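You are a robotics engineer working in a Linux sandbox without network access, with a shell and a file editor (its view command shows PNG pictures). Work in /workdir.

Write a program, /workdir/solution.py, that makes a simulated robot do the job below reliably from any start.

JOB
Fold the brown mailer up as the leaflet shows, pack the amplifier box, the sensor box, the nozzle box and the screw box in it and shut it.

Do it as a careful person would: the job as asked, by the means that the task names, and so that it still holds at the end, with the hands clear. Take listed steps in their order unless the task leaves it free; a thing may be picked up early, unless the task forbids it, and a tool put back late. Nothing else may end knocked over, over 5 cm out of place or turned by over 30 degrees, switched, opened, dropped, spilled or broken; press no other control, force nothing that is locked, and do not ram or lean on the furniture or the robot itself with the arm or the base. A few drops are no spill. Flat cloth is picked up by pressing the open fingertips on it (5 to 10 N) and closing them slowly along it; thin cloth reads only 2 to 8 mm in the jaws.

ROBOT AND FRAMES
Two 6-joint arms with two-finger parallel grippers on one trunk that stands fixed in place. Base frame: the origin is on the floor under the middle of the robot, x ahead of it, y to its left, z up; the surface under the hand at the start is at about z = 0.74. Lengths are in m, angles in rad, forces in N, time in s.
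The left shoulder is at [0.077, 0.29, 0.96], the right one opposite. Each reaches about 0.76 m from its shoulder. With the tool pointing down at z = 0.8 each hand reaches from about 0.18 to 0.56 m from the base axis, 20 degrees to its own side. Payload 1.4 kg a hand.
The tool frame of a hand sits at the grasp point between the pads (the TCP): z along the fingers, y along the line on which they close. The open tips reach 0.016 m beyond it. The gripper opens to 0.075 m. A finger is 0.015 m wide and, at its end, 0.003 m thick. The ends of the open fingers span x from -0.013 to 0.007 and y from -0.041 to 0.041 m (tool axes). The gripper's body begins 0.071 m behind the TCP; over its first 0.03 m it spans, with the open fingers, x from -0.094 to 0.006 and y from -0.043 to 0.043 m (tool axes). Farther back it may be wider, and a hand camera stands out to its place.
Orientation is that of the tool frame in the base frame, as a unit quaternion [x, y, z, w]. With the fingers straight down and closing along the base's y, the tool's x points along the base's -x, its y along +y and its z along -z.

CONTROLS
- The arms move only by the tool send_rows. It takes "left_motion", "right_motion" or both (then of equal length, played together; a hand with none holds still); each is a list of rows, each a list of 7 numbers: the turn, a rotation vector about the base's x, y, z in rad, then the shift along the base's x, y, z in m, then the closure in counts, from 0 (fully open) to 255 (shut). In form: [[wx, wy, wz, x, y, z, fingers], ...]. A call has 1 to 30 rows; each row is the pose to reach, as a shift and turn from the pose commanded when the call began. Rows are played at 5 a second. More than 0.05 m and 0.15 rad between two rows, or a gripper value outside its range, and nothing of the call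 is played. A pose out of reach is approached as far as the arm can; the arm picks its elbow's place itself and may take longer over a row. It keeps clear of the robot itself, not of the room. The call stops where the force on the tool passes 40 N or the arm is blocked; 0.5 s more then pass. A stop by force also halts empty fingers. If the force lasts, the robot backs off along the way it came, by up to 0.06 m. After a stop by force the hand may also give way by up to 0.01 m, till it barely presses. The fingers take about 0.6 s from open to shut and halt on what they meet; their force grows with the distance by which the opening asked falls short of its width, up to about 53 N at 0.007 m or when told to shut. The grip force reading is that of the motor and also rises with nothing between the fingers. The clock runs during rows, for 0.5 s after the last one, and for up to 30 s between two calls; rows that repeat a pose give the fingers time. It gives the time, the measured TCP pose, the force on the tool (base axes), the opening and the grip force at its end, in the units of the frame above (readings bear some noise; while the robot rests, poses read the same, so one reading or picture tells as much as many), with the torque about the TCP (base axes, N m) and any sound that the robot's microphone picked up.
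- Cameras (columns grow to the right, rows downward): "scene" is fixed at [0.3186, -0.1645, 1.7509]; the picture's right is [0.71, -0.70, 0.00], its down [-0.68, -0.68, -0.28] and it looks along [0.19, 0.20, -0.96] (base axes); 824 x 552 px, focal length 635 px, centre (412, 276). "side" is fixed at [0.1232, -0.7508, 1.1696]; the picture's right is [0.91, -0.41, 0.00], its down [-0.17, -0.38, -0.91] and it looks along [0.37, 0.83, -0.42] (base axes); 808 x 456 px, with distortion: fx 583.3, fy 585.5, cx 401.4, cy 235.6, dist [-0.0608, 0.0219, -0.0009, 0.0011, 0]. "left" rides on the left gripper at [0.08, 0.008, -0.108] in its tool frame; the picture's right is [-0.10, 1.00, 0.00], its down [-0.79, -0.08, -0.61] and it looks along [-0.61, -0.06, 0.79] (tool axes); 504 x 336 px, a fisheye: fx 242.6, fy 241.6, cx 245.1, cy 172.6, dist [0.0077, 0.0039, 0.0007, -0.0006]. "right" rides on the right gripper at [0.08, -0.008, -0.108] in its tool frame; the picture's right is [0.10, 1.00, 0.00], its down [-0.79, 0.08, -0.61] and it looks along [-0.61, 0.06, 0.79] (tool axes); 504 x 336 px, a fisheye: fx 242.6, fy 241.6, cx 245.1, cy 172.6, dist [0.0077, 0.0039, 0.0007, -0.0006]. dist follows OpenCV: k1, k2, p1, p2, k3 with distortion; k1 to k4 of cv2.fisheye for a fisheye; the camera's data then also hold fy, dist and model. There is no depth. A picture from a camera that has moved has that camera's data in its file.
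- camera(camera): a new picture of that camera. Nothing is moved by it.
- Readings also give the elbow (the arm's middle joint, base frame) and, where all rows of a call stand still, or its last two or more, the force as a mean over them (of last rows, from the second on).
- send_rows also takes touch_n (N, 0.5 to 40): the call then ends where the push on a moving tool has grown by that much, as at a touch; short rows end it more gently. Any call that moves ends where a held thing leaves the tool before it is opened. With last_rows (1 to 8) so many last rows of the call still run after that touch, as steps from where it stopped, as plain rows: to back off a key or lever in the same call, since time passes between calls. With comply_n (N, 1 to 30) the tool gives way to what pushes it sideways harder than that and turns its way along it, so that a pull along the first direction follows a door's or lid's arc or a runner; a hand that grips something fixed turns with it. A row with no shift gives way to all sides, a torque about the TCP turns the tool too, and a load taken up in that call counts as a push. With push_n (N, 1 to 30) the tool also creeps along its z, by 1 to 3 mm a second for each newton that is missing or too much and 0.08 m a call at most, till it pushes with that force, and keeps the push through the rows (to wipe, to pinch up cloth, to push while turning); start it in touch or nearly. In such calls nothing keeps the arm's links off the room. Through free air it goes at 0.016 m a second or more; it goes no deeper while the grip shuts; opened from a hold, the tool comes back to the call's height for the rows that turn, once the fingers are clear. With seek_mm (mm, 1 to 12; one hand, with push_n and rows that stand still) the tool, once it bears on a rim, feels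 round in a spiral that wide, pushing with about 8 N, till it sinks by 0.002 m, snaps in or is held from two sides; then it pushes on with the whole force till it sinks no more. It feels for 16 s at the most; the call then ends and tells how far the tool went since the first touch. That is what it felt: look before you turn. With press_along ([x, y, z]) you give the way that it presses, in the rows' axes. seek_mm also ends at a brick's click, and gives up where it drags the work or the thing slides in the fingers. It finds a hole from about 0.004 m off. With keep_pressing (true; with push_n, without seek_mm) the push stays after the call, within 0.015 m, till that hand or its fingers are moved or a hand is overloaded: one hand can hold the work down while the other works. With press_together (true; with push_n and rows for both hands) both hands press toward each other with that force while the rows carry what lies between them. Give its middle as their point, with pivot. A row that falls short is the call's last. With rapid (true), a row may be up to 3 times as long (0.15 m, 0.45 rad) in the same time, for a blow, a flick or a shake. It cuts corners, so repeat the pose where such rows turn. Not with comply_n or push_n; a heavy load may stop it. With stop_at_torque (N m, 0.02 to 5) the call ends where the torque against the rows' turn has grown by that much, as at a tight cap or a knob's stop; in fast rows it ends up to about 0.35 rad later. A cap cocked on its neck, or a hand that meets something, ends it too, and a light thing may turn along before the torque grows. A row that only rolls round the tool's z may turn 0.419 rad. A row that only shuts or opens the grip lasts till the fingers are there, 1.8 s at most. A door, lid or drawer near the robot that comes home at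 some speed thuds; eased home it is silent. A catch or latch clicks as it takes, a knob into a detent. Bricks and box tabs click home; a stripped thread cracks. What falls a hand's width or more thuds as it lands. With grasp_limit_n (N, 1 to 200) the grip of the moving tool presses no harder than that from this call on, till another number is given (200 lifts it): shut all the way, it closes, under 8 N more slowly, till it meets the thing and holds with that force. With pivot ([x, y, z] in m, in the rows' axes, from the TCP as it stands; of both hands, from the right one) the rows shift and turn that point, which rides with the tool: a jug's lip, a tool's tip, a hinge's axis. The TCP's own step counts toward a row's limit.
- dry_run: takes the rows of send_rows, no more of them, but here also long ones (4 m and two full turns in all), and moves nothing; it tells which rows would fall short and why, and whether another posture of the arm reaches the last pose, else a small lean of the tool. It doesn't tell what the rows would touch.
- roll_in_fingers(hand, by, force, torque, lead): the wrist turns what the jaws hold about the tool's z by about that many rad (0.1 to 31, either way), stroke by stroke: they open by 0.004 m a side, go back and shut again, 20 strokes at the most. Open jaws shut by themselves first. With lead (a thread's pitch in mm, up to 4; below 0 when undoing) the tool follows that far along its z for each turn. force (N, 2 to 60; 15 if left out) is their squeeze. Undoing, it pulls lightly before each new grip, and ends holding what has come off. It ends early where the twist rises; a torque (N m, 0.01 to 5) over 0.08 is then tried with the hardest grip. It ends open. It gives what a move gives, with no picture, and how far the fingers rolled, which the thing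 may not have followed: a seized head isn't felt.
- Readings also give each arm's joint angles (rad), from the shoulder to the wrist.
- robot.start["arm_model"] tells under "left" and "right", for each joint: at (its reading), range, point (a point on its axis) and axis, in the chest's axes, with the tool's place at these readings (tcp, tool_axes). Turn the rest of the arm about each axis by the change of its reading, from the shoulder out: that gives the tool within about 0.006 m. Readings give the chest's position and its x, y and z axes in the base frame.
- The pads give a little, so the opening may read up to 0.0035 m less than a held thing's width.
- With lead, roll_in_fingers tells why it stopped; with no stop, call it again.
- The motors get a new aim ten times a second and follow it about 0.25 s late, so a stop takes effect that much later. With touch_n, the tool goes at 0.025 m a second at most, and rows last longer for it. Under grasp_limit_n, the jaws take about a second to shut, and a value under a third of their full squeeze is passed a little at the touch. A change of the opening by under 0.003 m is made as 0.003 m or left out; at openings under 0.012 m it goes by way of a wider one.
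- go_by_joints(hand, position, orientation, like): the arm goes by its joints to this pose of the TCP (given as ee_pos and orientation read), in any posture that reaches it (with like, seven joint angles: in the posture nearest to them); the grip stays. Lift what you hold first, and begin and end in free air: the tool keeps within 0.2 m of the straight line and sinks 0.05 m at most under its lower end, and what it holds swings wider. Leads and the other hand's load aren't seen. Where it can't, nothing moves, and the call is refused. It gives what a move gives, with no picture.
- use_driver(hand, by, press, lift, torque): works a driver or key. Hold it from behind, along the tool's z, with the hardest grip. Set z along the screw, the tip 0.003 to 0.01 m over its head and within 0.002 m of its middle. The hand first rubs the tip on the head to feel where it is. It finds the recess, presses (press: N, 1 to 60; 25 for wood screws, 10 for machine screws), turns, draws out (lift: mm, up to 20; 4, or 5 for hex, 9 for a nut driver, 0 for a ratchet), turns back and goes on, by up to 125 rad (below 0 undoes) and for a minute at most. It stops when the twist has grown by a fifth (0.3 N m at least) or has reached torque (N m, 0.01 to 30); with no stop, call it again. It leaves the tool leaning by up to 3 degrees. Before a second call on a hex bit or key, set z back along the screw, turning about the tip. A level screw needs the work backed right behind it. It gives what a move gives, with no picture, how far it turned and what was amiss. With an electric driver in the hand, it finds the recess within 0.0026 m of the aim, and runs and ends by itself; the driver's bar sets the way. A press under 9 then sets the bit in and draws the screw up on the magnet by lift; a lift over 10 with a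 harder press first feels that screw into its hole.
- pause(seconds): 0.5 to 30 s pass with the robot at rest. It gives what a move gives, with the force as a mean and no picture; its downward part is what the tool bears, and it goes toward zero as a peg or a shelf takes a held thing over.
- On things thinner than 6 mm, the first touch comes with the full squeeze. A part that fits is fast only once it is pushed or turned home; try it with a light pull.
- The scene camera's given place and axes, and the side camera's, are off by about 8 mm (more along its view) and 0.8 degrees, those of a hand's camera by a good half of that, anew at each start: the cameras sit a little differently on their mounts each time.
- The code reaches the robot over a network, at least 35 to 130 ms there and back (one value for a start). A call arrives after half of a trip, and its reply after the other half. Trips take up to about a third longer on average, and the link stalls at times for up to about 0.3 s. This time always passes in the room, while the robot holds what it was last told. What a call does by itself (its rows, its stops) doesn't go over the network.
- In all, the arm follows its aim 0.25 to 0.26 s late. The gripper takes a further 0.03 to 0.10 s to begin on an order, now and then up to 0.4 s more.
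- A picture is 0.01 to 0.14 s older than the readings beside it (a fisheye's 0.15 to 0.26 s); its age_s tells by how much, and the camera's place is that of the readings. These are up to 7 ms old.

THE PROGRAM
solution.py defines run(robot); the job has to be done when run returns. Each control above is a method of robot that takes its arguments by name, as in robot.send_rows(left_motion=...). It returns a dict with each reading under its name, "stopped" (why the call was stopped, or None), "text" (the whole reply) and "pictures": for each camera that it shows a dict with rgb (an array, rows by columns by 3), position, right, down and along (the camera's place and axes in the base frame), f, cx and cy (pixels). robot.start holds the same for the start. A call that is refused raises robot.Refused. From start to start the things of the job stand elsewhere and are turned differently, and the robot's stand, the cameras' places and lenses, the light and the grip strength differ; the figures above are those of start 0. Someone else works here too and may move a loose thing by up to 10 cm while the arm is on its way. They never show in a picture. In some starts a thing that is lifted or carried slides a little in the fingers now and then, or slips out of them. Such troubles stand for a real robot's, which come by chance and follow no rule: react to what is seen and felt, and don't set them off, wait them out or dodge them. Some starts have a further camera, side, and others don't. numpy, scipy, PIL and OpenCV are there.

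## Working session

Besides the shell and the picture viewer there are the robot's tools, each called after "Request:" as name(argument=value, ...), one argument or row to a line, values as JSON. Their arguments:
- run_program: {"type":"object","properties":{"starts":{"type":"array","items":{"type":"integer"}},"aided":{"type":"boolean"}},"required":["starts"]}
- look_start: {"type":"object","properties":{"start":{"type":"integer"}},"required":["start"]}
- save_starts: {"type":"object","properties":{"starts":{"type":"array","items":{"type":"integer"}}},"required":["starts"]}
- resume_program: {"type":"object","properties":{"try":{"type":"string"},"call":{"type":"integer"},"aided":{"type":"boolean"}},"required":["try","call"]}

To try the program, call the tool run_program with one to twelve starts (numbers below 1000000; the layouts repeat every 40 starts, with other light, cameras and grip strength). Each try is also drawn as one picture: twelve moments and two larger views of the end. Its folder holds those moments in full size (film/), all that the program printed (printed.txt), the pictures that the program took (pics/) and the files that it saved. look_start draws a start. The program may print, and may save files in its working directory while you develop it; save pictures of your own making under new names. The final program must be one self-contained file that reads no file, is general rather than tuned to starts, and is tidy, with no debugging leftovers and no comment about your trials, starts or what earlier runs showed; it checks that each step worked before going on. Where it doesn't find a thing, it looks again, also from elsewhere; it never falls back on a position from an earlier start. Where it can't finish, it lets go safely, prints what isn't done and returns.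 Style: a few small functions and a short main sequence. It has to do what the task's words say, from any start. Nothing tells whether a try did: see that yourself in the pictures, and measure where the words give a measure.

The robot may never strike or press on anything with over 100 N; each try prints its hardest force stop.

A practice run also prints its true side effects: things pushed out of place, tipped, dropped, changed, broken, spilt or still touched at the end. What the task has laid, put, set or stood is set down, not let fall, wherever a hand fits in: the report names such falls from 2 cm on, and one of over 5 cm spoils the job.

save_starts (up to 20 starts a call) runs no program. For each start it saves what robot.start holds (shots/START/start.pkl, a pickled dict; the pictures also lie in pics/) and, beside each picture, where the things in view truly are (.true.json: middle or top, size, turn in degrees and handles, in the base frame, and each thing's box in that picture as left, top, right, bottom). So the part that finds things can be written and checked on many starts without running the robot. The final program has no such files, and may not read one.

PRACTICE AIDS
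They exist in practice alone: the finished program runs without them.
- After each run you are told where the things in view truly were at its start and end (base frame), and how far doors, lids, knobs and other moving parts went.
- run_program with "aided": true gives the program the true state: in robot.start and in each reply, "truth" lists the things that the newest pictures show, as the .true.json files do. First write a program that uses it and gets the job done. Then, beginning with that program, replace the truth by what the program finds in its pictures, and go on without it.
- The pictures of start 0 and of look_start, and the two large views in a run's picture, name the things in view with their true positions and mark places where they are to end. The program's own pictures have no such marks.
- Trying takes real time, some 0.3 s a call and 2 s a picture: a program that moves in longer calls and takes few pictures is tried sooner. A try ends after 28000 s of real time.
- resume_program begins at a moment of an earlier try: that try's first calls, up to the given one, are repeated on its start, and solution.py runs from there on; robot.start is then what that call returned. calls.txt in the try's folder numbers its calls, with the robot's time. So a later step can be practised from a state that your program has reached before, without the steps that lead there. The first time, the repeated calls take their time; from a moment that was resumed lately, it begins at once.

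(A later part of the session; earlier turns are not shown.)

Request:
run_program(
  starts=[0],
  aided=true,
)

```text
start 0: the program ran to its end; ended at 8 s after 16 calls; force stops 0; side effects: none; picture: runs/003_start0/film.png
truly, at the start (base frame, m): brown mailer middle [0.438, 0.002, 0.741], turned -85.0 degrees; amplifier box middle [0.579, 0.292, 0.749], turned 9.0 degrees; brown mailer inside top [0.442, 0.002, 0.743], turned -85.0 degrees; sensor box middle [0.473, 0.335, 0.749], turned 78.0 degrees; nozzle box middle [0.476, -0.351, 0.749], turned 4.0 degrees; screw box middle [0.606, -0.188, 0.749], turned -160.0 degrees; brown mailer left front ear middle [0.346, 0.107, 0.741], turned to -0.0 degrees (shut 90.0, open 0.0); brown mailer left wall top middle [0.423, 0.156, 0.741], turned to 0.0 degrees (shut 90.0, open 0.0); brown mailer left outer wall middle [0.426, 0.124, 0.741], turned to -0.0 degrees (shut 90.0, open 0.0); brown mailer left inner wall middle [0.42, 0.187, 0.741], turned to 0.0 degrees (shut 90.0, open 0.0); brown mailer right front ear middle [0.367, -0.119, 0.741], turned to -0.0 degrees (shut 90.0, open 0.0); brown mailer front wall middle [0.355, -0.006, 0.741], turned to 0.0 degrees (shut 90.0, open 0.0); brown mailer right outer wall middle [0.449, -0.12, 0.741], turned to -0.0 degrees (shut 90.0, open 0.0); brown mailer right wall top middle [0.452, -0.153, 0.741], turned to 0.0 degrees (shut 90.0, open 0.0); brown mailer right inner wall middle [0.455, -0.184, 0.741], turned to 0.0 degrees (shut 90.0, open 0.0); brown mailer left back ear middle [0.508, 0.122, 0.741], turned to 0.0 degrees (shut 90.0, open 0.0)
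truly, at the end (base frame, m): brown mailer middle [0.438, 0.002, 0.741], turned -85.0 degrees; amplifier box middle [0.579, 0.292, 0.749], turned 9.0 degrees; brown mailer inside top [0.442, 0.002, 0.743], turned -85.0 degrees; sensor box middle [0.473, 0.335, 0.749], turned 78.0 degrees; nozzle box middle [0.476, -0.351, 0.749], turned 4.0 degrees; screw box middle [0.606, -0.188, 0.749], turned -160.0 degrees; brown mailer front wall middle [0.355, -0.006, 0.741], turned to 0.0 degrees (shut 90.0, open 0.0); brown mailer right outer wall middle [0.449, -0.12, 0.741], turned to -0.0 degrees (shut 90.0, open 0.0); brown mailer right front ear middle [0.367, -0.119, 0.741], turned to -0.0 degrees (shut 90.0, open 0.0); brown mailer back wall middle [0.52, 0.009, 0.741], turned to -0.0 degrees (shut 90.0, open 0.0); brown mailer right wall top middle [0.452, -0.153, 0.741], turned to 0.0 degrees (shut 90.0, open 0.0); brown mailer right back ear middle [0.529, -0.104, 0.741], turned to 0.0 degrees (shut 90.0, open 0.0); brown mailer left outer wall middle [0.426, 0.124, 0.741], turned to -0.0 degrees (shut 90.0, open 0.0); brown mailer left inner wall middle [0.42, 0.187, 0.741], turned to 0.0 degrees (shut 90.0, open 0.0); brown mailer right inner wall middle [0.455, -0.184, 0.741], turned to 0.0 degrees (shut 90.0, open 0.0); brown mailer left front ear middle [0.346, 0.107, 0.741], turned to -0.0 degrees (shut 90.0, open 0.0)
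truly, parts that move: brown mailer left front ear turns from 90 (shut) to 0 (open) degrees: -0 at the start, -0 to -0 on the way, -0 at the end; brown mailer left wall top turns from 90 (shut) to 0 (open) degrees: 0 at the start, 0 to 0 on the way, 0 at the end; brown mailer left outer wall turns from 90 (shut) to 0 (open) degrees: -0 at the start, -0 to -0 on the way, -0 at the end; brown mailer left inner wall turns from 90 (shut) to 0 (open) degrees: 0 at the start, 0 to 0 on the way, 0 at the end; brown mailer right front ear turns from 90 (shut) to 0 (open) degrees: -0 at the start, -0 to -0 on the way, -0 at the end; brown mailer front wall turns from 90 (shut) to 0 (open) degrees: 0 at the start, 0 to 0 on the way, 0 at the end; brown mailer right outer wall turns from 90 (shut) to 0 (open) degrees: -0 at the start, -0 to -0 on the way, -0 at the end; brown mailer right wall top turns from 90 (shut) to 0 (open) degrees: 0 at the start, 0 to 0 on the way, 0 at the end
wn mailer back wall', 'centre': [0.52, 0.009, 0.741], 'moves': 'turns', 'axis': [0.09, -1.0, 0.0], 'pivot': [0.491, 0.007, 0.741], 'now': -0.0, 'shut_open': [90.0, 0.0]}, {'name': 'brown mailer right front ear', 'centre': [0.367, -0.119, 0.741], 'handles': [[0.372, -0.137, 0.741]], 'moves': 'turns', 'axis': [-1.0, -0.09, 0.0], 'pivot': [0.363, -0.096, 0.741], 'now': -0.0, 'shut_open': [90.0, 0.0]}, {'name': 'brown mailer right wall top', 'centre': [0.452, -0.153, 0.741], 'moves': 'turns', 'axis': [-1.0, -0.09, 0.0], 'pivot': [0.452, -0.149, 0.741], 'now': 0.0, 'shut_open': [90.0, 0.0]}, {'name': 'brown mailer right back ear', 'centre': [0.529, -0.104, 0.741], 'handles': [[0.527, -0.123, 0.741]], 'moves': 'turns', 'axis': [-1.0, -0.09, 0.0], 'pivot': [0.529, -0.08, 0.741], 'now': 0.0, 'shut_open': [90.0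, 0.0]}, {'name': 'brown mailer left inner wall', 'centre': [0.42, 0.187, 0.741], 'handles': [[0.418, 0.208, 0.741]], 'moves': 'turns', 'axis': [1.0, 0.09, 0.0], 'pivot': [0.423, 0.159, 0.741], 'now': 0.0, 'shut_open': [90.0, 0.0]}, {'name': 'brown mailer left outer wall', 'centre': [0.426, 0.124, 0.741], 'moves': 'turns', 'axis': [1.0, 0.09, 0.0], 'pivot': [0.429, 0.094, 0.741], 'now': -0.0, 'shut_open': [90.0, 0.0]}, {'name': 'brown mailer left front ear', 'centre': [0.346, 0.107, 0.741], 'handles': [[0.348, 0.126, 0.741]], 'moves': 'turns', 'axis': [1.0, 0.09, 0.0], 'pivot': [0.346, 0.083, 0.741], 'now': -0.0, 'shut_open': [90.0, 0.0]}, {'name': 'brown mailer left wall top', 'centre': [0.423, 0.156, 0.741], 'moves': 'turns', 'axis': [1.0, 0.09, 0.0], 'pivot': [0.424, 0.152, 0.741], 'now': 0.0, 'shut_open': [90.0, 0.0]}]
time_s: 6.1
left_ee_pos: [0.4039, 0.2005, 0.903]
left_orientation: [0.638, -0.482, 0.488, 0.351]
left_force: [0.7, -1.3, 1.2]
left_mean force: [0.1, -0.58, 1.77]
left_ft_torque: [0.08, -0.03, 0.01]
left_gripper_width: 0.075
left_finger_force: 0.1
left_joint angles: [-0.218, 0.499, 0.0, 2.321, 0.044, 0.295, 1.836]
left_elbow: [0.203, 0.3319, 1.1919]
right_ee_pos: [0.4208, -0.0192, 0.8242]
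right_orientation: [0.001, 1.0, 0.007, 0.0]
right_force: [1.6, 0.0, 1.2]
right_mean force: [-1.89, -1.7, 0.43]
right_ft_torque: [0.03, 0.07, 0.0]
right_gripper_width: 0.0
right_finger_force: 39.1
right_joint angles: [0.604, 0.995, 0.0, 0.974, 1.164, 1.56, 0.604]
right_elbow: [0.259, -0.163, 1.104]
right joints allow a turn about the tool's z of: [1.396, -2.793]
chest position: [0.0, 0.0, 0.96]
chest axes: [[1.0, 0.0, 0.0], [0.0, 1.0, 0.0], [0.0, 0.0, 1.0]]
```

```bash
cd /workdir; ls -R runs/003_start0 | head -60; cut -c1-400 runs/003_start0/printed.txt | grep -v -E "^(left|right|chest)" | head -40; cat runs/003_start0/calls.txt
```

```text
runs/003_start0:
calls.txt
film
film.png
pics
printed.txt
solution.py

runs/003_start0/film:
00_0s.png
01_0s.png
02_0s.png
03_5s.png
04_5s.png
05_5s.png
06_5s.png
07_5s.png
08_5s.png
09_8s.png
10_8s.png
11_8s.png

runs/003_start0/pics:
000_left.json
000_left.png
000_right.json
000_right.png
000_scene.json
000_scene.png
000_side.json
000_side.png
005_left.json
005_left.png
006_right.json
006_right.png
007_side.json
007_side.png
008_scene.json
008_scene.png
010_left.json
010_left.png
011_right.json
011_right.png
012_side.json
012_side.png
014_left.json
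014_left.png
015_right.json
015_right.png
016_side.json
016_side.png
['Refused', 'start']
0.7050423622131348 ['stopped', 'text', 'time_s', 'left_ee_pos', 'left_orientation', 'left_force', 'left_ft_torque', 'left_gripper_width', 'left_finger_force', 'left_joint angles', 'left_elbow', 'right_ee_pos', 'right_orientation', 'right_force', 'right_ft_torque', 'right_gripper_width', 'right_finger_force', 'right_joint angles', 'right_elbow', "left joints allow a turn about the tool's z of", 'ch
time_s: 1.4
0.15313482284545898 {'stopped': None, 'text': 'left hand would fall short: row 1 (row 1: joint 4 at its end (1 is at the shoulder); short by 0.338 m and 0.0 rad; no clear posture reaches the last pose from here)', 'left hand would fall short': 'row 1 (row 1: joint 4 at its end (1 is at the shoulder); short by 0.338 m and 0.0 rad; no clear posture reaches the last pose from here)', 'truth': [{'name
0.6544387340545654
time_s: 2.9
time_s: 4.2
0.9614119529724121 ['stopped', 'text', 'taken', 'truth', 'pictures']
0.5702524185180664 ['stopped', 'text', 'taken', 'truth', 'pictures']
0.6075632572174072 ['stopped', 'text', 'taken', 'truth', 'pictures']
0.5688629150390625 ['stopped', 'text', 'taken', 'truth', 'pictures']
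taken
[{'name': 'brown mailer', 'centre': [0.438, 0.002, 0.741], 'size': [0.186, 0.108, 0.003], 'yaw': -85.0, 'tilt': 0, 'foot_top_z': [0.74, 0.743]}, {'name': 'amplifier box', 'centre': [0.579, 0.292, 0.749], 'size': [0.084, 0.036, 0.018], 'yaw': 9.0, 'tilt': 0, 'foot_top_z': [0.74, 0.758]}, {'name': 'brown mailer inside', 'top': [0.442, 0.002, 0.743], 'size': [0.142, 0.081], 'yaw': -85.0}, {'name': 's
time_s: 6.1
1 1.4 s send_rows
2 1.5 s dry_run
3 2.9 s go_by_joints
4 4.2 s go_by_joints
5 4.3 s camera
6 4.4 s camera
7 4.5 s camera
8 4.7 s camera
9 6.1 s send_rows
10 6.2 s camera
11 6.3 s camera
12 6.5 s camera
13 7.8 s go_by_joints
14 7.9 s camera
15 8.0 s camera
16 8.2 s camera
```

```bash
cd /workdir; cat > mont.py <<'E'
import sys,glob
from PIL import Image, ImageDraw
def mont(files,out,cols=3,w=560,crop=None):
    ims=[Image.open(f).convert('RGB') for f in files]
    if crop: ims=[m.crop(crop) for m in ims]
    h=max(int(m.height*w/m.width) for m in ims)
    W=Image.new('RGB',(cols*w,-(-len(ims)//cols)*h))
    for i,(m,f) in enumerate(zip(ims,files)):
        m=m.resize((w,int(m.height*w/m.width)),Image.LANCZOS); ImageDraw.Draw(m).text((4,4),f.split('/')[-1],fill=(255,255,0))
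        W.paste(m,((i%cols)*w,(i//cols)*h))
    W.save(out)
if __name__=='__main__':
    cols=int(sys.argv[1]); w=int(sys.argv[2]); a=sys.argv[3:]; crop=None
    if ',' in a[0]: crop=tuple(map(int,a[0].split(','))); a=a[1:]
    mont(a,'/workdir/v/m.png',cols,w,crop)
E
cd runs/003_start0/pics; python3 /workdir/mont.py 3 600 005_left.png 006_right.png 007_side.png 010_left.png 011_right.png 012_side.png 014_left.png 008_scene.png 016_side.png
```

```text
(no output)
```

View /workdir/v/m.png

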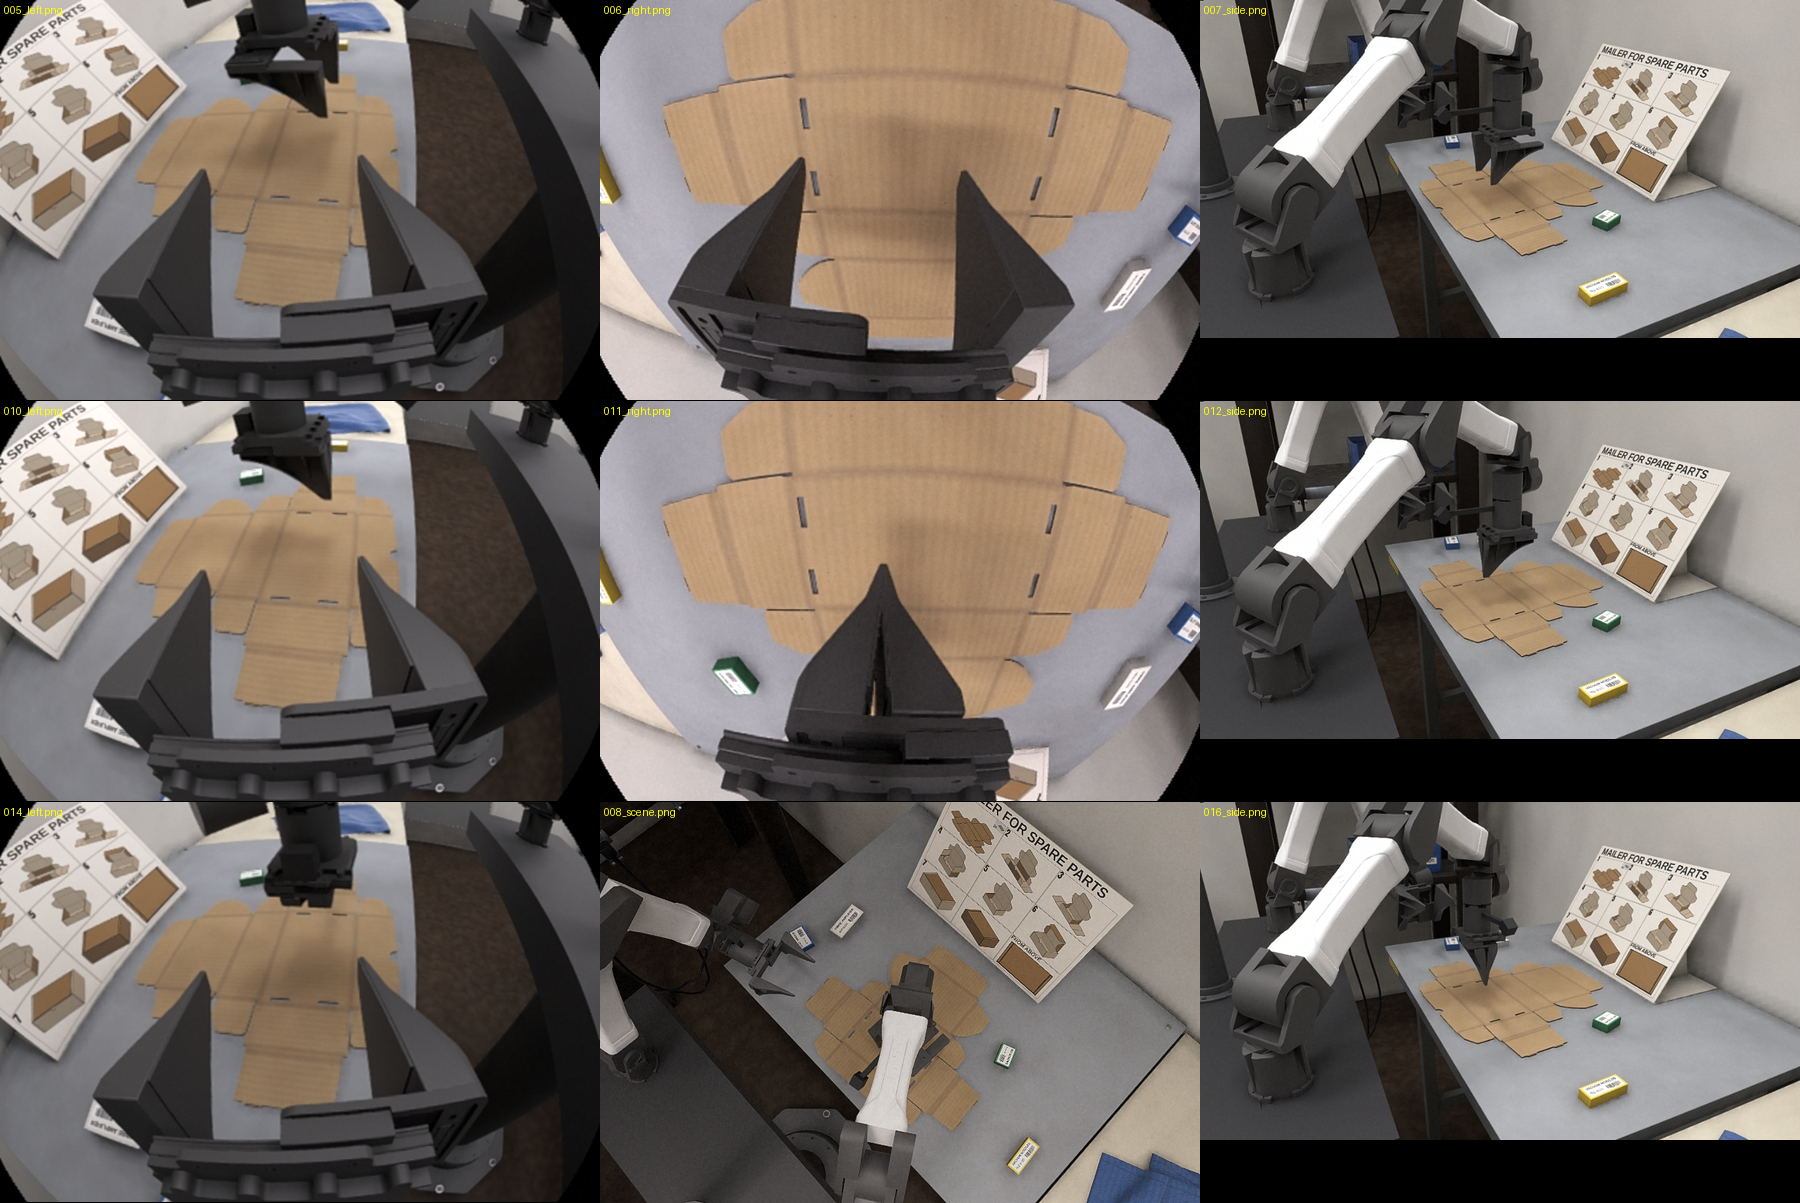

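```bash
cd /workdir; mkdir -p src; cat > src/kin.py <<'E'
import numpy as np, cv2, pickle, time
from scipy.spatial.transform import Rotation as Rot
from scipy.optimize import least_squares
def rotv(w): return cv2.Rodrigues(np.asarray(w,float))[0]
def logr(R): return Rot.from_matrix(R).as_rotvec()
def unit(v): v=np.asarray(v,float); return v/np.linalg.norm(v)
def frame(z,x):
    z=unit(z); x=unit(np.asarray(x,float)-z*np.dot(x,z)); return np.c_[x,np.cross(z,x),z]
J=[0,1,3,4,5,6]
class Kin:
    def __init__(s,m,chest=(0,0,.96)):
        s.at=np.array(m['at'])[J]; s.lim=np.array(m['range'])[J]
        s.pt=np.array(m['point'])[J]+chest; s.ax=np.array([unit(m['axis'][j]) for j in J])
        s.p=np.array(m['tcp'])+chest; u,_,v=np.linalg.svd(np.array(m['tool_axes']).T); s.R=u@v
    def fk(s,q,full=False):
        R=np.eye(3); t=np.zeros(3); A=[];P=[]
        for a,p,d in zip(s.ax,s.pt,q-s.at):
            A.append(R@a); P.append(R@p+t)
            r=rotv(a*d); t=t+R@(p-r@p); R=R@r
        out=R@s.R,R@s.p+t
        return (*out,np.array(A),np.array(P)) if full else out
    def ik(s,R,p,q=None,n=40):
        q=np.array(s.at if q is None else q,float)
        for _ in range(n):
            r,t,A,P=s.fk(q,True); e=np.r_[p-t,.2*logr(R@r.T)]
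            if np.linalg.norm(e)<1e-4: break
            Jm=np.r_[np.cross(A,t-P).T,.2*A.T]
            d=Jm.T@np.linalg.solve(Jm@Jm.T+1e-4*np.eye(6),e); d*=min(1,.5/np.abs(d).max())
            q=np.clip(q+d,s.lim[:,0],s.lim[:,1])
        return q,np.linalg.norm(e)
E
cat > exp.py <<'E'
def run(robot):
    S=robot.start; K={h:Kin(S['arm_model'][h]) for h in ('left','right')}
    rng=np.random.default_rng(1); log=[]
    def go(h,R,p): return robot.go_by_joints(hand=h,position=list(map(float,p)),orientation=Rot.from_matrix(R).as_quat().tolist())
    def snap(c,r,**k):
        pic=robot.camera(camera=c)['pictures'][c]; log.append(dict(cam=c,r={a:b for a,b in r.items() if a not in('text','truth','pictures')},pic=pic,**k))
    b=[t for t in S['truth'] if t['name']=='brown mailer'][0]; c=np.array(b['centre'])
    down=frame([0,0,-1],[-1,0,0])
    go('left',down,[.25,.42,.95]); r=go('right',down,[.25,-.42,.95]); snap('scene',r); snap('side',r)
    for h,s in (('left',1),('right',-1)):
        n=0
        while n<26:
            yaw=rng.uniform(-1.6,1.6); tilt=rng.uniform(0,.9); az=-s*np.pi/2+rng.uniform(-1.6,1.6)
            R=rotv(np.array([np.sin(az),-np.cos(az),0])*tilt)@rotv([0,0,yaw])@down
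            p=c+[rng.uniform(-.08,.08),rng.uniform(-.12,.12),rng.uniform(.07,.14)]
            al=R@[-.61,0,.79]; cam=p+R@[.08,0,-.108]
            hit=cam+al*(.74-cam[2])/al[2]
            if al[2]>-.6 or np.linalg.norm(hit-c)>.13: continue
            if min((p+R@v)[2] for v in ([-.094,.05,-.07],[-.094,-.05,-.07],[.1,0,-.1]))<.79: continue
            q,e=K[h].ik(R,p)
            if e>1e-3 or (np.minimum(q-K[h].lim[:,0],K[h].lim[:,1]-q)<.1).any(): continue
            try: r=go(h,R,p)
            except robot.Refused as ex: print('refused',ex); continue
            if n%2: r=robot.send_rows(**{h+'_motion':[[0,0,0,0,0,0,255*(n%4==1)]]*2})
            snap(h,r,R=R,p=p); n+=1
        robot.send_rows(**{h+'_motion':[[0,0,0,0,0,0,0]]*2})
        go(h,down,[.25,s*.42,.95])
    # close-ups of the right gripper
    go('left',frame([0,-1,-.75],[0,0,-1])if 0 else frame([0,-1,.3],[0,0,1]),[.40,.10,.86])
    for g in (0,255):
        robot.send_rows(right_motion=[[0,0,0,0,0,0,g]]*2)
        for yaw in (0,.8,1.57,2.2,-.8):
            try: r=go('right',rotv([0,0,yaw])@down,[.40,-.03,.86])
            except robot.Refused as ex: print('refused',ex); continue
            snap('left',r,close=True); snap('side',r,close=True)
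    pickle.dump(log,open('log.pkl','wb'))
E
cat src/kin.py exp.py > solution.py
```

```text
(no output)
```

Request:
run_program(
  starts=[8,0],
  aided=true,
)

```text
start 8: the program crashed; ended at 115 s after 139 calls; force stops 0; side effects: none; picture: runs/004_start8/film.png
truly, at the start (base frame, m): brown mailer middle [0.401, 0.007, 0.741], turned -88.0 degrees; amplifier box middle [0.462, 0.265, 0.749], turned 133.0 degrees; brown mailer inside top [0.405, 0.007, 0.743], turned -88.0 degrees; sensor box middle [0.324, 0.325, 0.749], turned 123.0 degrees; nozzle box middle [0.532, -0.334, 0.749], turned -128.0 degrees; screw box middle [0.513, -0.239, 0.749], turned -66.0 degrees; brown mailer left front ear middle [0.315, 0.118, 0.741], turned to -0.0 degrees (shut 90.0, open 0.0); brown mailer left wall top middle [0.396, 0.162, 0.741], turned to 0.0 degrees (shut 90.0, open 0.0); brown mailer left inner wall middle [0.395, 0.194, 0.741], turned to 0.0 degrees (shut 90.0, open 0.0); brown mailer left outer wall middle [0.397, 0.13, 0.741], turned to -0.0 degrees (shut 90.0, open 0.0); brown mailer front wall middle [0.318, 0.005, 0.741], turned to 0.0 degrees (shut 90.0, open 0.0); brown mailer left back ear middle [0.479, 0.123, 0.741], turned to 0.0 degrees (shut 90.0, open 0.0); brown mailer back wall middle [0.484, 0.01, 0.741], turned to -0.0 degrees (shut 90.0, open 0.0); blue t-shirt middle [0.478, -0.602, 0.73], its own corners (two of the hem, then the upper outer ends) [[0.555, -0.418, 0.722], [0.627, -0.493, 0.722], [0.454, -0.602, 0.733], [0.508, -0.618, 0.729]], the middle of its top edge [0.684, -0.715, 0.732], 29% lying open; brown mailer right front ear middle [0.322, -0.109, 0.741], turned to -0.0 degrees (shut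 90.0, open 0.0); brown mailer left lid wing middle [0.562, 0.115, 0.741], turned to 0.0 degrees (shut 90.0, open 0.0)
truly, at the end (base frame, m): brown mailer middle [0.401, 0.007, 0.741], turned -88.0 degrees; amplifier box middle [0.462, 0.265, 0.749], turned 133.0 degrees; brown mailer inside top [0.405, 0.007, 0.743], turned -88.0 degrees; sensor box middle [0.324, 0.325, 0.749], turned 123.0 degrees; nozzle box middle [0.532, -0.334, 0.749], turned -128.0 degrees; screw box middle [0.513, -0.239, 0.749], turned -66.0 degrees; brown mailer left inner wall middle [0.395, 0.194, 0.741], turned to 0.0 degrees (shut 90.0, open 0.0); brown mailer right inner wall middle [0.406, -0.179, 0.741], turned to 0.0 degrees (shut 90.0, open 0.0); brown mailer left wall top middle [0.396, 0.162, 0.741], turned to 0.0 degrees (shut 90.0, open 0.0); brown mailer left front ear middle [0.315, 0.118, 0.741], turned to -0.0 degrees (shut 90.0, open 0.0); blue t-shirt middle [0.478, -0.602, 0.73], its own corners (two of the hem, then the upper outer ends) [[0.555, -0.418, 0.722], [0.627, -0.493, 0.722], [0.454, -0.602, 0.733], [0.508, -0.618, 0.729]], the middle of its top edge [0.684, -0.715, 0.732], 29% lying open; brown mailer right wall top middle [0.405, -0.148, 0.741], turned to 0.0 degrees (shut 90.0, open 0.0); brown mailer left outer wall middle [0.397, 0.13, 0.741], turned to -0.0 degrees (shut 90.0, open 0.0); brown mailer right front ear middle [0.322, -0.109, 0.741], turned to -0.0 degrees (shut 90.0, open 0.0); brown mailer right outer wall middle [0.404, -0.115, 0.741], turned to -0.0 degrees (shut 90.0, open 0.0); brown mailer left back ear middle [0.479, 0.123, 0.741], turned to 0.0 degrees (shut 90.0, open 0.0)
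truly, parts that move: brown mailer left front ear turns from 90 (shut) to 0 (open) degrees: -0 at the start, -0 to -0 on the way, -0 at the end; brown mailer left wall top turns from 90 (shut) to 0 (open) degrees: 0 at the start, 0 to 0 on the way, 0 at the end; brown mailer left inner wall turns from 90 (shut) to 0 (open) degrees: 0 at the start, 0 to 0 on the way, 0 at the end; brown mailer left outer wall turns from 90 (shut) to 0 (open) degrees: -0 at the start, -0 to -0 on the way, -0 at the end; brown mailer front wall turns from 90 (shut) to 0 (open) degrees: 0 at the start, 0 to 0 on the way, 0 at the end; brown mailer left back ear turns from 90 (shut) to 0 (open) degrees: 0 at the start, 0 to 0 on the way, 0 at the end; brown mailer back wall turns from 90 (shut) to 0 (open) degrees: -0 at the start, -0 to -0 on the way, -0 at the end; brown mailer right front ear turns from 90 (shut) to 0 (open) degrees: -0 at the start, -0 to -0 on the way, -0 at the end
Traceback (most recent call last):
  File "solution.py", line 59, in run
    go('left',frame([0,-1,-.75],[0,0,-1])if 0 else frame([0,-1,.3],[0,0,1]),[.40,.10,.86])
    ~~^^^^^^^^^^^^^^^^^^^^^^^^^^^^^^^^^^^^^^^^^^^^^^^^^^^^^^^^^^^^^^^^^^^^^^^^^^^^^^^^^^^^
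  File "solution.py", line 34, in go
    def go(h,R,p): return robot.go_by_joints(hand=h,position=list(map(float,p)),orientation=Rot.from_matrix(R).as_quat().tolist())
                          ~~~~~~~~~~~~~~~~~~^^^^^^^^^^^^^^^^^^^^^^^^^^^^^^^^^^^^^^^^^^^^^^^^^^^^^^^^^^^^^^^^^^^^^^^^^^^^^^^^^^^^^^
Refused: it found no way there; nothing moved

start 0: the program crashed; ended at 124 s after 139 calls; force stops 0; side effects: none; picture: runs/004_start0/film.png
truly, at the start (base frame, m): brown mailer middle [0.438, 0.002, 0.741], turned -85.0 degrees; amplifier box middle [0.579, 0.292, 0.749], turned 9.0 degrees; brown mailer inside top [0.442, 0.002, 0.743], turned -85.0 degrees; sensor box middle [0.473, 0.335, 0.749], turned 78.0 degrees; nozzle box middle [0.476, -0.351, 0.749], turned 4.0 degrees; screw box middle [0.606, -0.188, 0.749], turned -160.0 degrees; brown mailer left front ear middle [0.346, 0.107, 0.741], turned to -0.0 degrees (shut 90.0, open 0.0); brown mailer left wall top middle [0.423, 0.156, 0.741], turned to 0.0 degrees (shut 90.0, open 0.0); brown mailer left outer wall middle [0.426, 0.124, 0.741], turned to -0.0 degrees (shut 90.0, open 0.0); brown mailer left inner wall middle [0.42, 0.187, 0.741], turned to 0.0 degrees (shut 90.0, open 0.0); brown mailer right front ear middle [0.367, -0.119, 0.741], turned to -0.0 degrees (shut 90.0, open 0.0); brown mailer front wall middle [0.355, -0.006, 0.741], turned to 0.0 degrees (shut 90.0, open 0.0); brown mailer right outer wall middle [0.449, -0.12, 0.741], turned to -0.0 degrees (shut 90.0, open 0.0); brown mailer right wall top middle [0.452, -0.153, 0.741], turned to 0.0 degrees (shut 90.0, open 0.0); brown mailer right inner wall middle [0.455, -0.184, 0.741], turned to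 0.0 degrees (shut 90.0, open 0.0); brown mailer left back ear middle [0.508, 0.122, 0.741], turned to 0.0 degrees (shut 90.0, open 0.0)
truly, at the end (base frame, m): brown mailer middle [0.438, 0.002, 0.741], turned -85.0 degrees; amplifier box middle [0.579, 0.292, 0.749], turned 9.0 degrees; brown mailer inside top [0.442, 0.002, 0.743], turned -85.0 degrees; sensor box middle [0.473, 0.335, 0.749], turned 78.0 degrees; nozzle box middle [0.476, -0.351, 0.749], turned 4.0 degrees; screw box middle [0.606, -0.188, 0.749], turned -160.0 degrees; brown mailer left inner wall middle [0.42, 0.187, 0.741], turned to 0.0 degrees (shut 90.0, open 0.0); brown mailer right inner wall middle [0.455, -0.184, 0.741], turned to 0.0 degrees (shut 90.0, open 0.0); brown mailer left wall top middle [0.423, 0.156, 0.741], turned to 0.0 degrees (shut 90.0, open 0.0); brown mailer right front ear middle [0.367, -0.119, 0.741], turned to -0.0 degrees (shut 90.0, open 0.0); brown mailer right wall top middle [0.452, -0.153, 0.741], turned to 0.0 degrees (shut 90.0, open 0.0); brown mailer left front ear middle [0.346, 0.107, 0.741], turned to -0.0 degrees (shut 90.0, open 0.0); spare lead coupler middle [0.288, 0.798, 0.807], turned 0.0 degrees; brown mailer left outer wall middle [0.426, 0.124, 0.741], turned to -0.0 degrees (shut 90.0, open 0.0); spare lead coupler middle [0.228, 0.816, 0.807], turned 0.0 degrees; brown mailer right outer wall middle [0.449, -0.12, 0.741], turned to -0.0 degrees (shut 90.0, open 0.0)
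truly, parts that move: brown mailer left front ear turns from 90 (shut) to 0 (open) degrees: -0 at the start, -0 to -0 on the way, -0 at the end; brown mailer left wall top turns from 90 (shut) to 0 (open) degrees: 0 at the start, 0 to 0 on the way, 0 at the end; brown mailer left outer wall turns from 90 (shut) to 0 (open) degrees: -0 at the start, -0 to -0 on the way, -0 at the end; brown mailer left inner wall turns from 90 (shut) to 0 (open) degrees: 0 at the start, 0 to 0 on the way, 0 at the end; brown mailer right front ear turns from 90 (shut) to 0 (open) degrees: -0 at the start, -0 to -0 on the way, -0 at the end; brown mailer front wall turns from 90 (shut) to 0 (open) degrees: 0 at the start, 0 to 0 on the way, 0 at the end; brown mailer right outer wall turns from 90 (shut) to 0 (open) degrees: -0 at the start, -0 to -0 on the way, -0 at the end; brown mailer right wall top turns from 90 (shut) to 0 (open) degrees: 0 at the start, 0 to 0 on the way, 0 at the end
Traceback (most recent call last):
  File "solution.py", line 59, in run
    go('left',frame([0,-1,-.75],[0,0,-1])if 0 else frame([0,-1,.3],[0,0,1]),[.40,.10,.86])
    ~~^^^^^^^^^^^^^^^^^^^^^^^^^^^^^^^^^^^^^^^^^^^^^^^^^^^^^^^^^^^^^^^^^^^^^^^^^^^^^^^^^^^^
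  File "solution.py", line 34, in go
    def go(h,R,p): return robot.go_by_joints(hand=h,position=list(map(float,p)),orientation=Rot.from_matrix(R).as_quat().tolist())
                          ~~~~~~~~~~~~~~~~~~^^^^^^^^^^^^^^^^^^^^^^^^^^^^^^^^^^^^^^^^^^^^^^^^^^^^^^^^^^^^^^^^^^^^^^^^^^^^^^^^^^^^^^
Refused: it found no way there; nothing moved
```

```bash
cd /workdir; python3 - <<'E'
s=open('exp.py').read()
i=s.index("    # close-ups")
s=s[:i]+'''    pickle.dump(log,open('log.pkl','wb'))
    go('left',frame([.3,-1,-.05],[0,0,1]),[.38,.12,.90])
    for g in (0,255):
        robot.send_rows(right_motion=[[0,0,0,0,0,0,g]]*2)
        for yaw in (0.3,1.1,1.87,-1.27,-.5):
            try: r=go('right',rotv([0,0,yaw])@down,[.41,0.0,.86])
            except robot.Refused as ex: print('refused',ex); continue
            snap('left',r,close=True); snap('right',r,close=True)
    pickle.dump(log,open('log.pkl','wb'))
'''
open('exp.py','w').write(s)
E
cat src/kin.py exp.py > solution.py; cat runs/004_start8/printed.txt | head -5
```

```text
Traceback (most recent call last):
```

Request:
run_program(
  starts=[8],
  aided=true,
)

```text
start 8: the program crashed; ended at 114 s after 139 calls; force stops 0; side effects: none; picture: runs/005_start8/film.png
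truly, at the start (base frame, m): brown mailer middle [0.401, 0.007, 0.741], turned -88.0 degrees; amplifier box middle [0.462, 0.265, 0.749], turned 133.0 degrees; brown mailer inside top [0.405, 0.007, 0.743], turned -88.0 degrees; sensor box middle [0.324, 0.325, 0.749], turned 123.0 degrees; nozzle box middle [0.532, -0.334, 0.749], turned -128.0 degrees; screw box middle [0.513, -0.239, 0.749], turned -66.0 degrees; brown mailer left front ear middle [0.315, 0.118, 0.741], turned to -0.0 degrees (shut 90.0, open 0.0); brown mailer left wall top middle [0.396, 0.162, 0.741], turned to 0.0 degrees (shut 90.0, open 0.0); brown mailer left inner wall middle [0.395, 0.194, 0.741], turned to 0.0 degrees (shut 90.0, open 0.0); brown mailer left outer wall middle [0.397, 0.13, 0.741], turned to -0.0 degrees (shut 90.0, open 0.0); brown mailer front wall middle [0.318, 0.005, 0.741], turned to 0.0 degrees (shut 90.0, open 0.0); brown mailer left back ear middle [0.479, 0.123, 0.741], turned to 0.0 degrees (shut 90.0, open 0.0); brown mailer back wall middle [0.484, 0.01, 0.741], turned to -0.0 degrees (shut 90.0, open 0.0); blue t-shirt middle [0.478, -0.602, 0.73], its own corners (two of the hem, then the upper outer ends) [[0.555, -0.418, 0.722], [0.627, -0.493, 0.722], [0.454, -0.602, 0.733], [0.508, -0.618, 0.729]], the middle of its top edge [0.684, -0.715, 0.732], 29% lying open; brown mailer right front ear middle [0.322, -0.109, 0.741], turned to -0.0 degrees (shut 90.0, open 0.0); brown mailer left lid wing middle [0.562, 0.115, 0.741], turned to 0.0 degrees (shut 90.0, open 0.0)
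truly, at the end (base frame, m): brown mailer middle [0.401, 0.007, 0.741], turned -88.0 degrees; amplifier box middle [0.462, 0.265, 0.749], turned 133.0 degrees; brown mailer inside top [0.405, 0.007, 0.743], turned -88.0 degrees; sensor box middle [0.324, 0.325, 0.749], turned 123.0 degrees; nozzle box middle [0.532, -0.334, 0.749], turned -128.0 degrees; screw box middle [0.513, -0.239, 0.749], turned -66.0 degrees; brown mailer left inner wall middle [0.395, 0.194, 0.741], turned to 0.0 degrees (shut 90.0, open 0.0); brown mailer right inner wall middle [0.406, -0.179, 0.741], turned to 0.0 degrees (shut 90.0, open 0.0); brown mailer left wall top middle [0.396, 0.162, 0.741], turned to 0.0 degrees (shut 90.0, open 0.0); brown mailer left front ear middle [0.315, 0.118, 0.741], turned to -0.0 degrees (shut 90.0, open 0.0); blue t-shirt middle [0.478, -0.602, 0.73], its own corners (two of the hem, then the upper outer ends) [[0.555, -0.418, 0.722], [0.627, -0.493, 0.722], [0.454, -0.602, 0.733], [0.508, -0.618, 0.729]], the middle of its top edge [0.684, -0.715, 0.732], 29% lying open; brown mailer right wall top middle [0.405, -0.148, 0.741], turned to 0.0 degrees (shut 90.0, open 0.0); brown mailer left outer wall middle [0.397, 0.13, 0.741], turned to -0.0 degrees (shut 90.0, open 0.0); brown mailer right front ear middle [0.322, -0.109, 0.741], turned to -0.0 degrees (shut 90.0, open 0.0); brown mailer right outer wall middle [0.404, -0.115, 0.741], turned to -0.0 degrees (shut 90.0, open 0.0); brown mailer left back ear middle [0.479, 0.123, 0.741], turned to 0.0 degrees (shut 90.0, open 0.0)
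truly, parts that move: brown mailer left front ear turns from 90 (shut) to 0 (open) degrees: -0 at the start, -0 to -0 on the way, -0 at the end; brown mailer left wall top turns from 90 (shut) to 0 (open) degrees: 0 at the start, 0 to 0 on the way, 0 at the end; brown mailer left inner wall turns from 90 (shut) to 0 (open) degrees: 0 at the start, 0 to 0 on the way, 0 at the end; brown mailer left outer wall turns from 90 (shut) to 0 (open) degrees: -0 at the start, -0 to -0 on the way, -0 at the end; brown mailer front wall turns from 90 (shut) to 0 (open) degrees: 0 at the start, 0 to 0 on the way, 0 at the end; brown mailer left back ear turns from 90 (shut) to 0 (open) degrees: 0 at the start, 0 to 0 on the way, 0 at the end; brown mailer back wall turns from 90 (shut) to 0 (open) degrees: -0 at the start, -0 to -0 on the way, -0 at the end; brown mailer right front ear turns from 90 (shut) to 0 (open) degrees: -0 at the start, -0 to -0 on the way, -0 at the end
Traceback (most recent call last):
  File "solution.py", line 59, in run
    go('left',frame([.3,-1,-.05],[0,0,1]),[.38,.12,.90])
    ~~^^^^^^^^^^^^^^^^^^^^^^^^^^^^^^^^^^^^^^^^^^^^^^^^^^
  File "solution.py", line 34, in go
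    def go(h,R,p): return robot.go_by_joints(hand=h,position=list(map(float,p)),orientation=Rot.from_matrix(R).as_quat().tolist())
                          ~~~~~~~~~~~~~~~~~~^^^^^^^^^^^^^^^^^^^^^^^^^^^^^^^^^^^^^^^^^^^^^^^^^^^^^^^^^^^^^^^^^^^^^^^^^^^^^^^^^^^^^^
Refused: it found no way there; nothing moved
```

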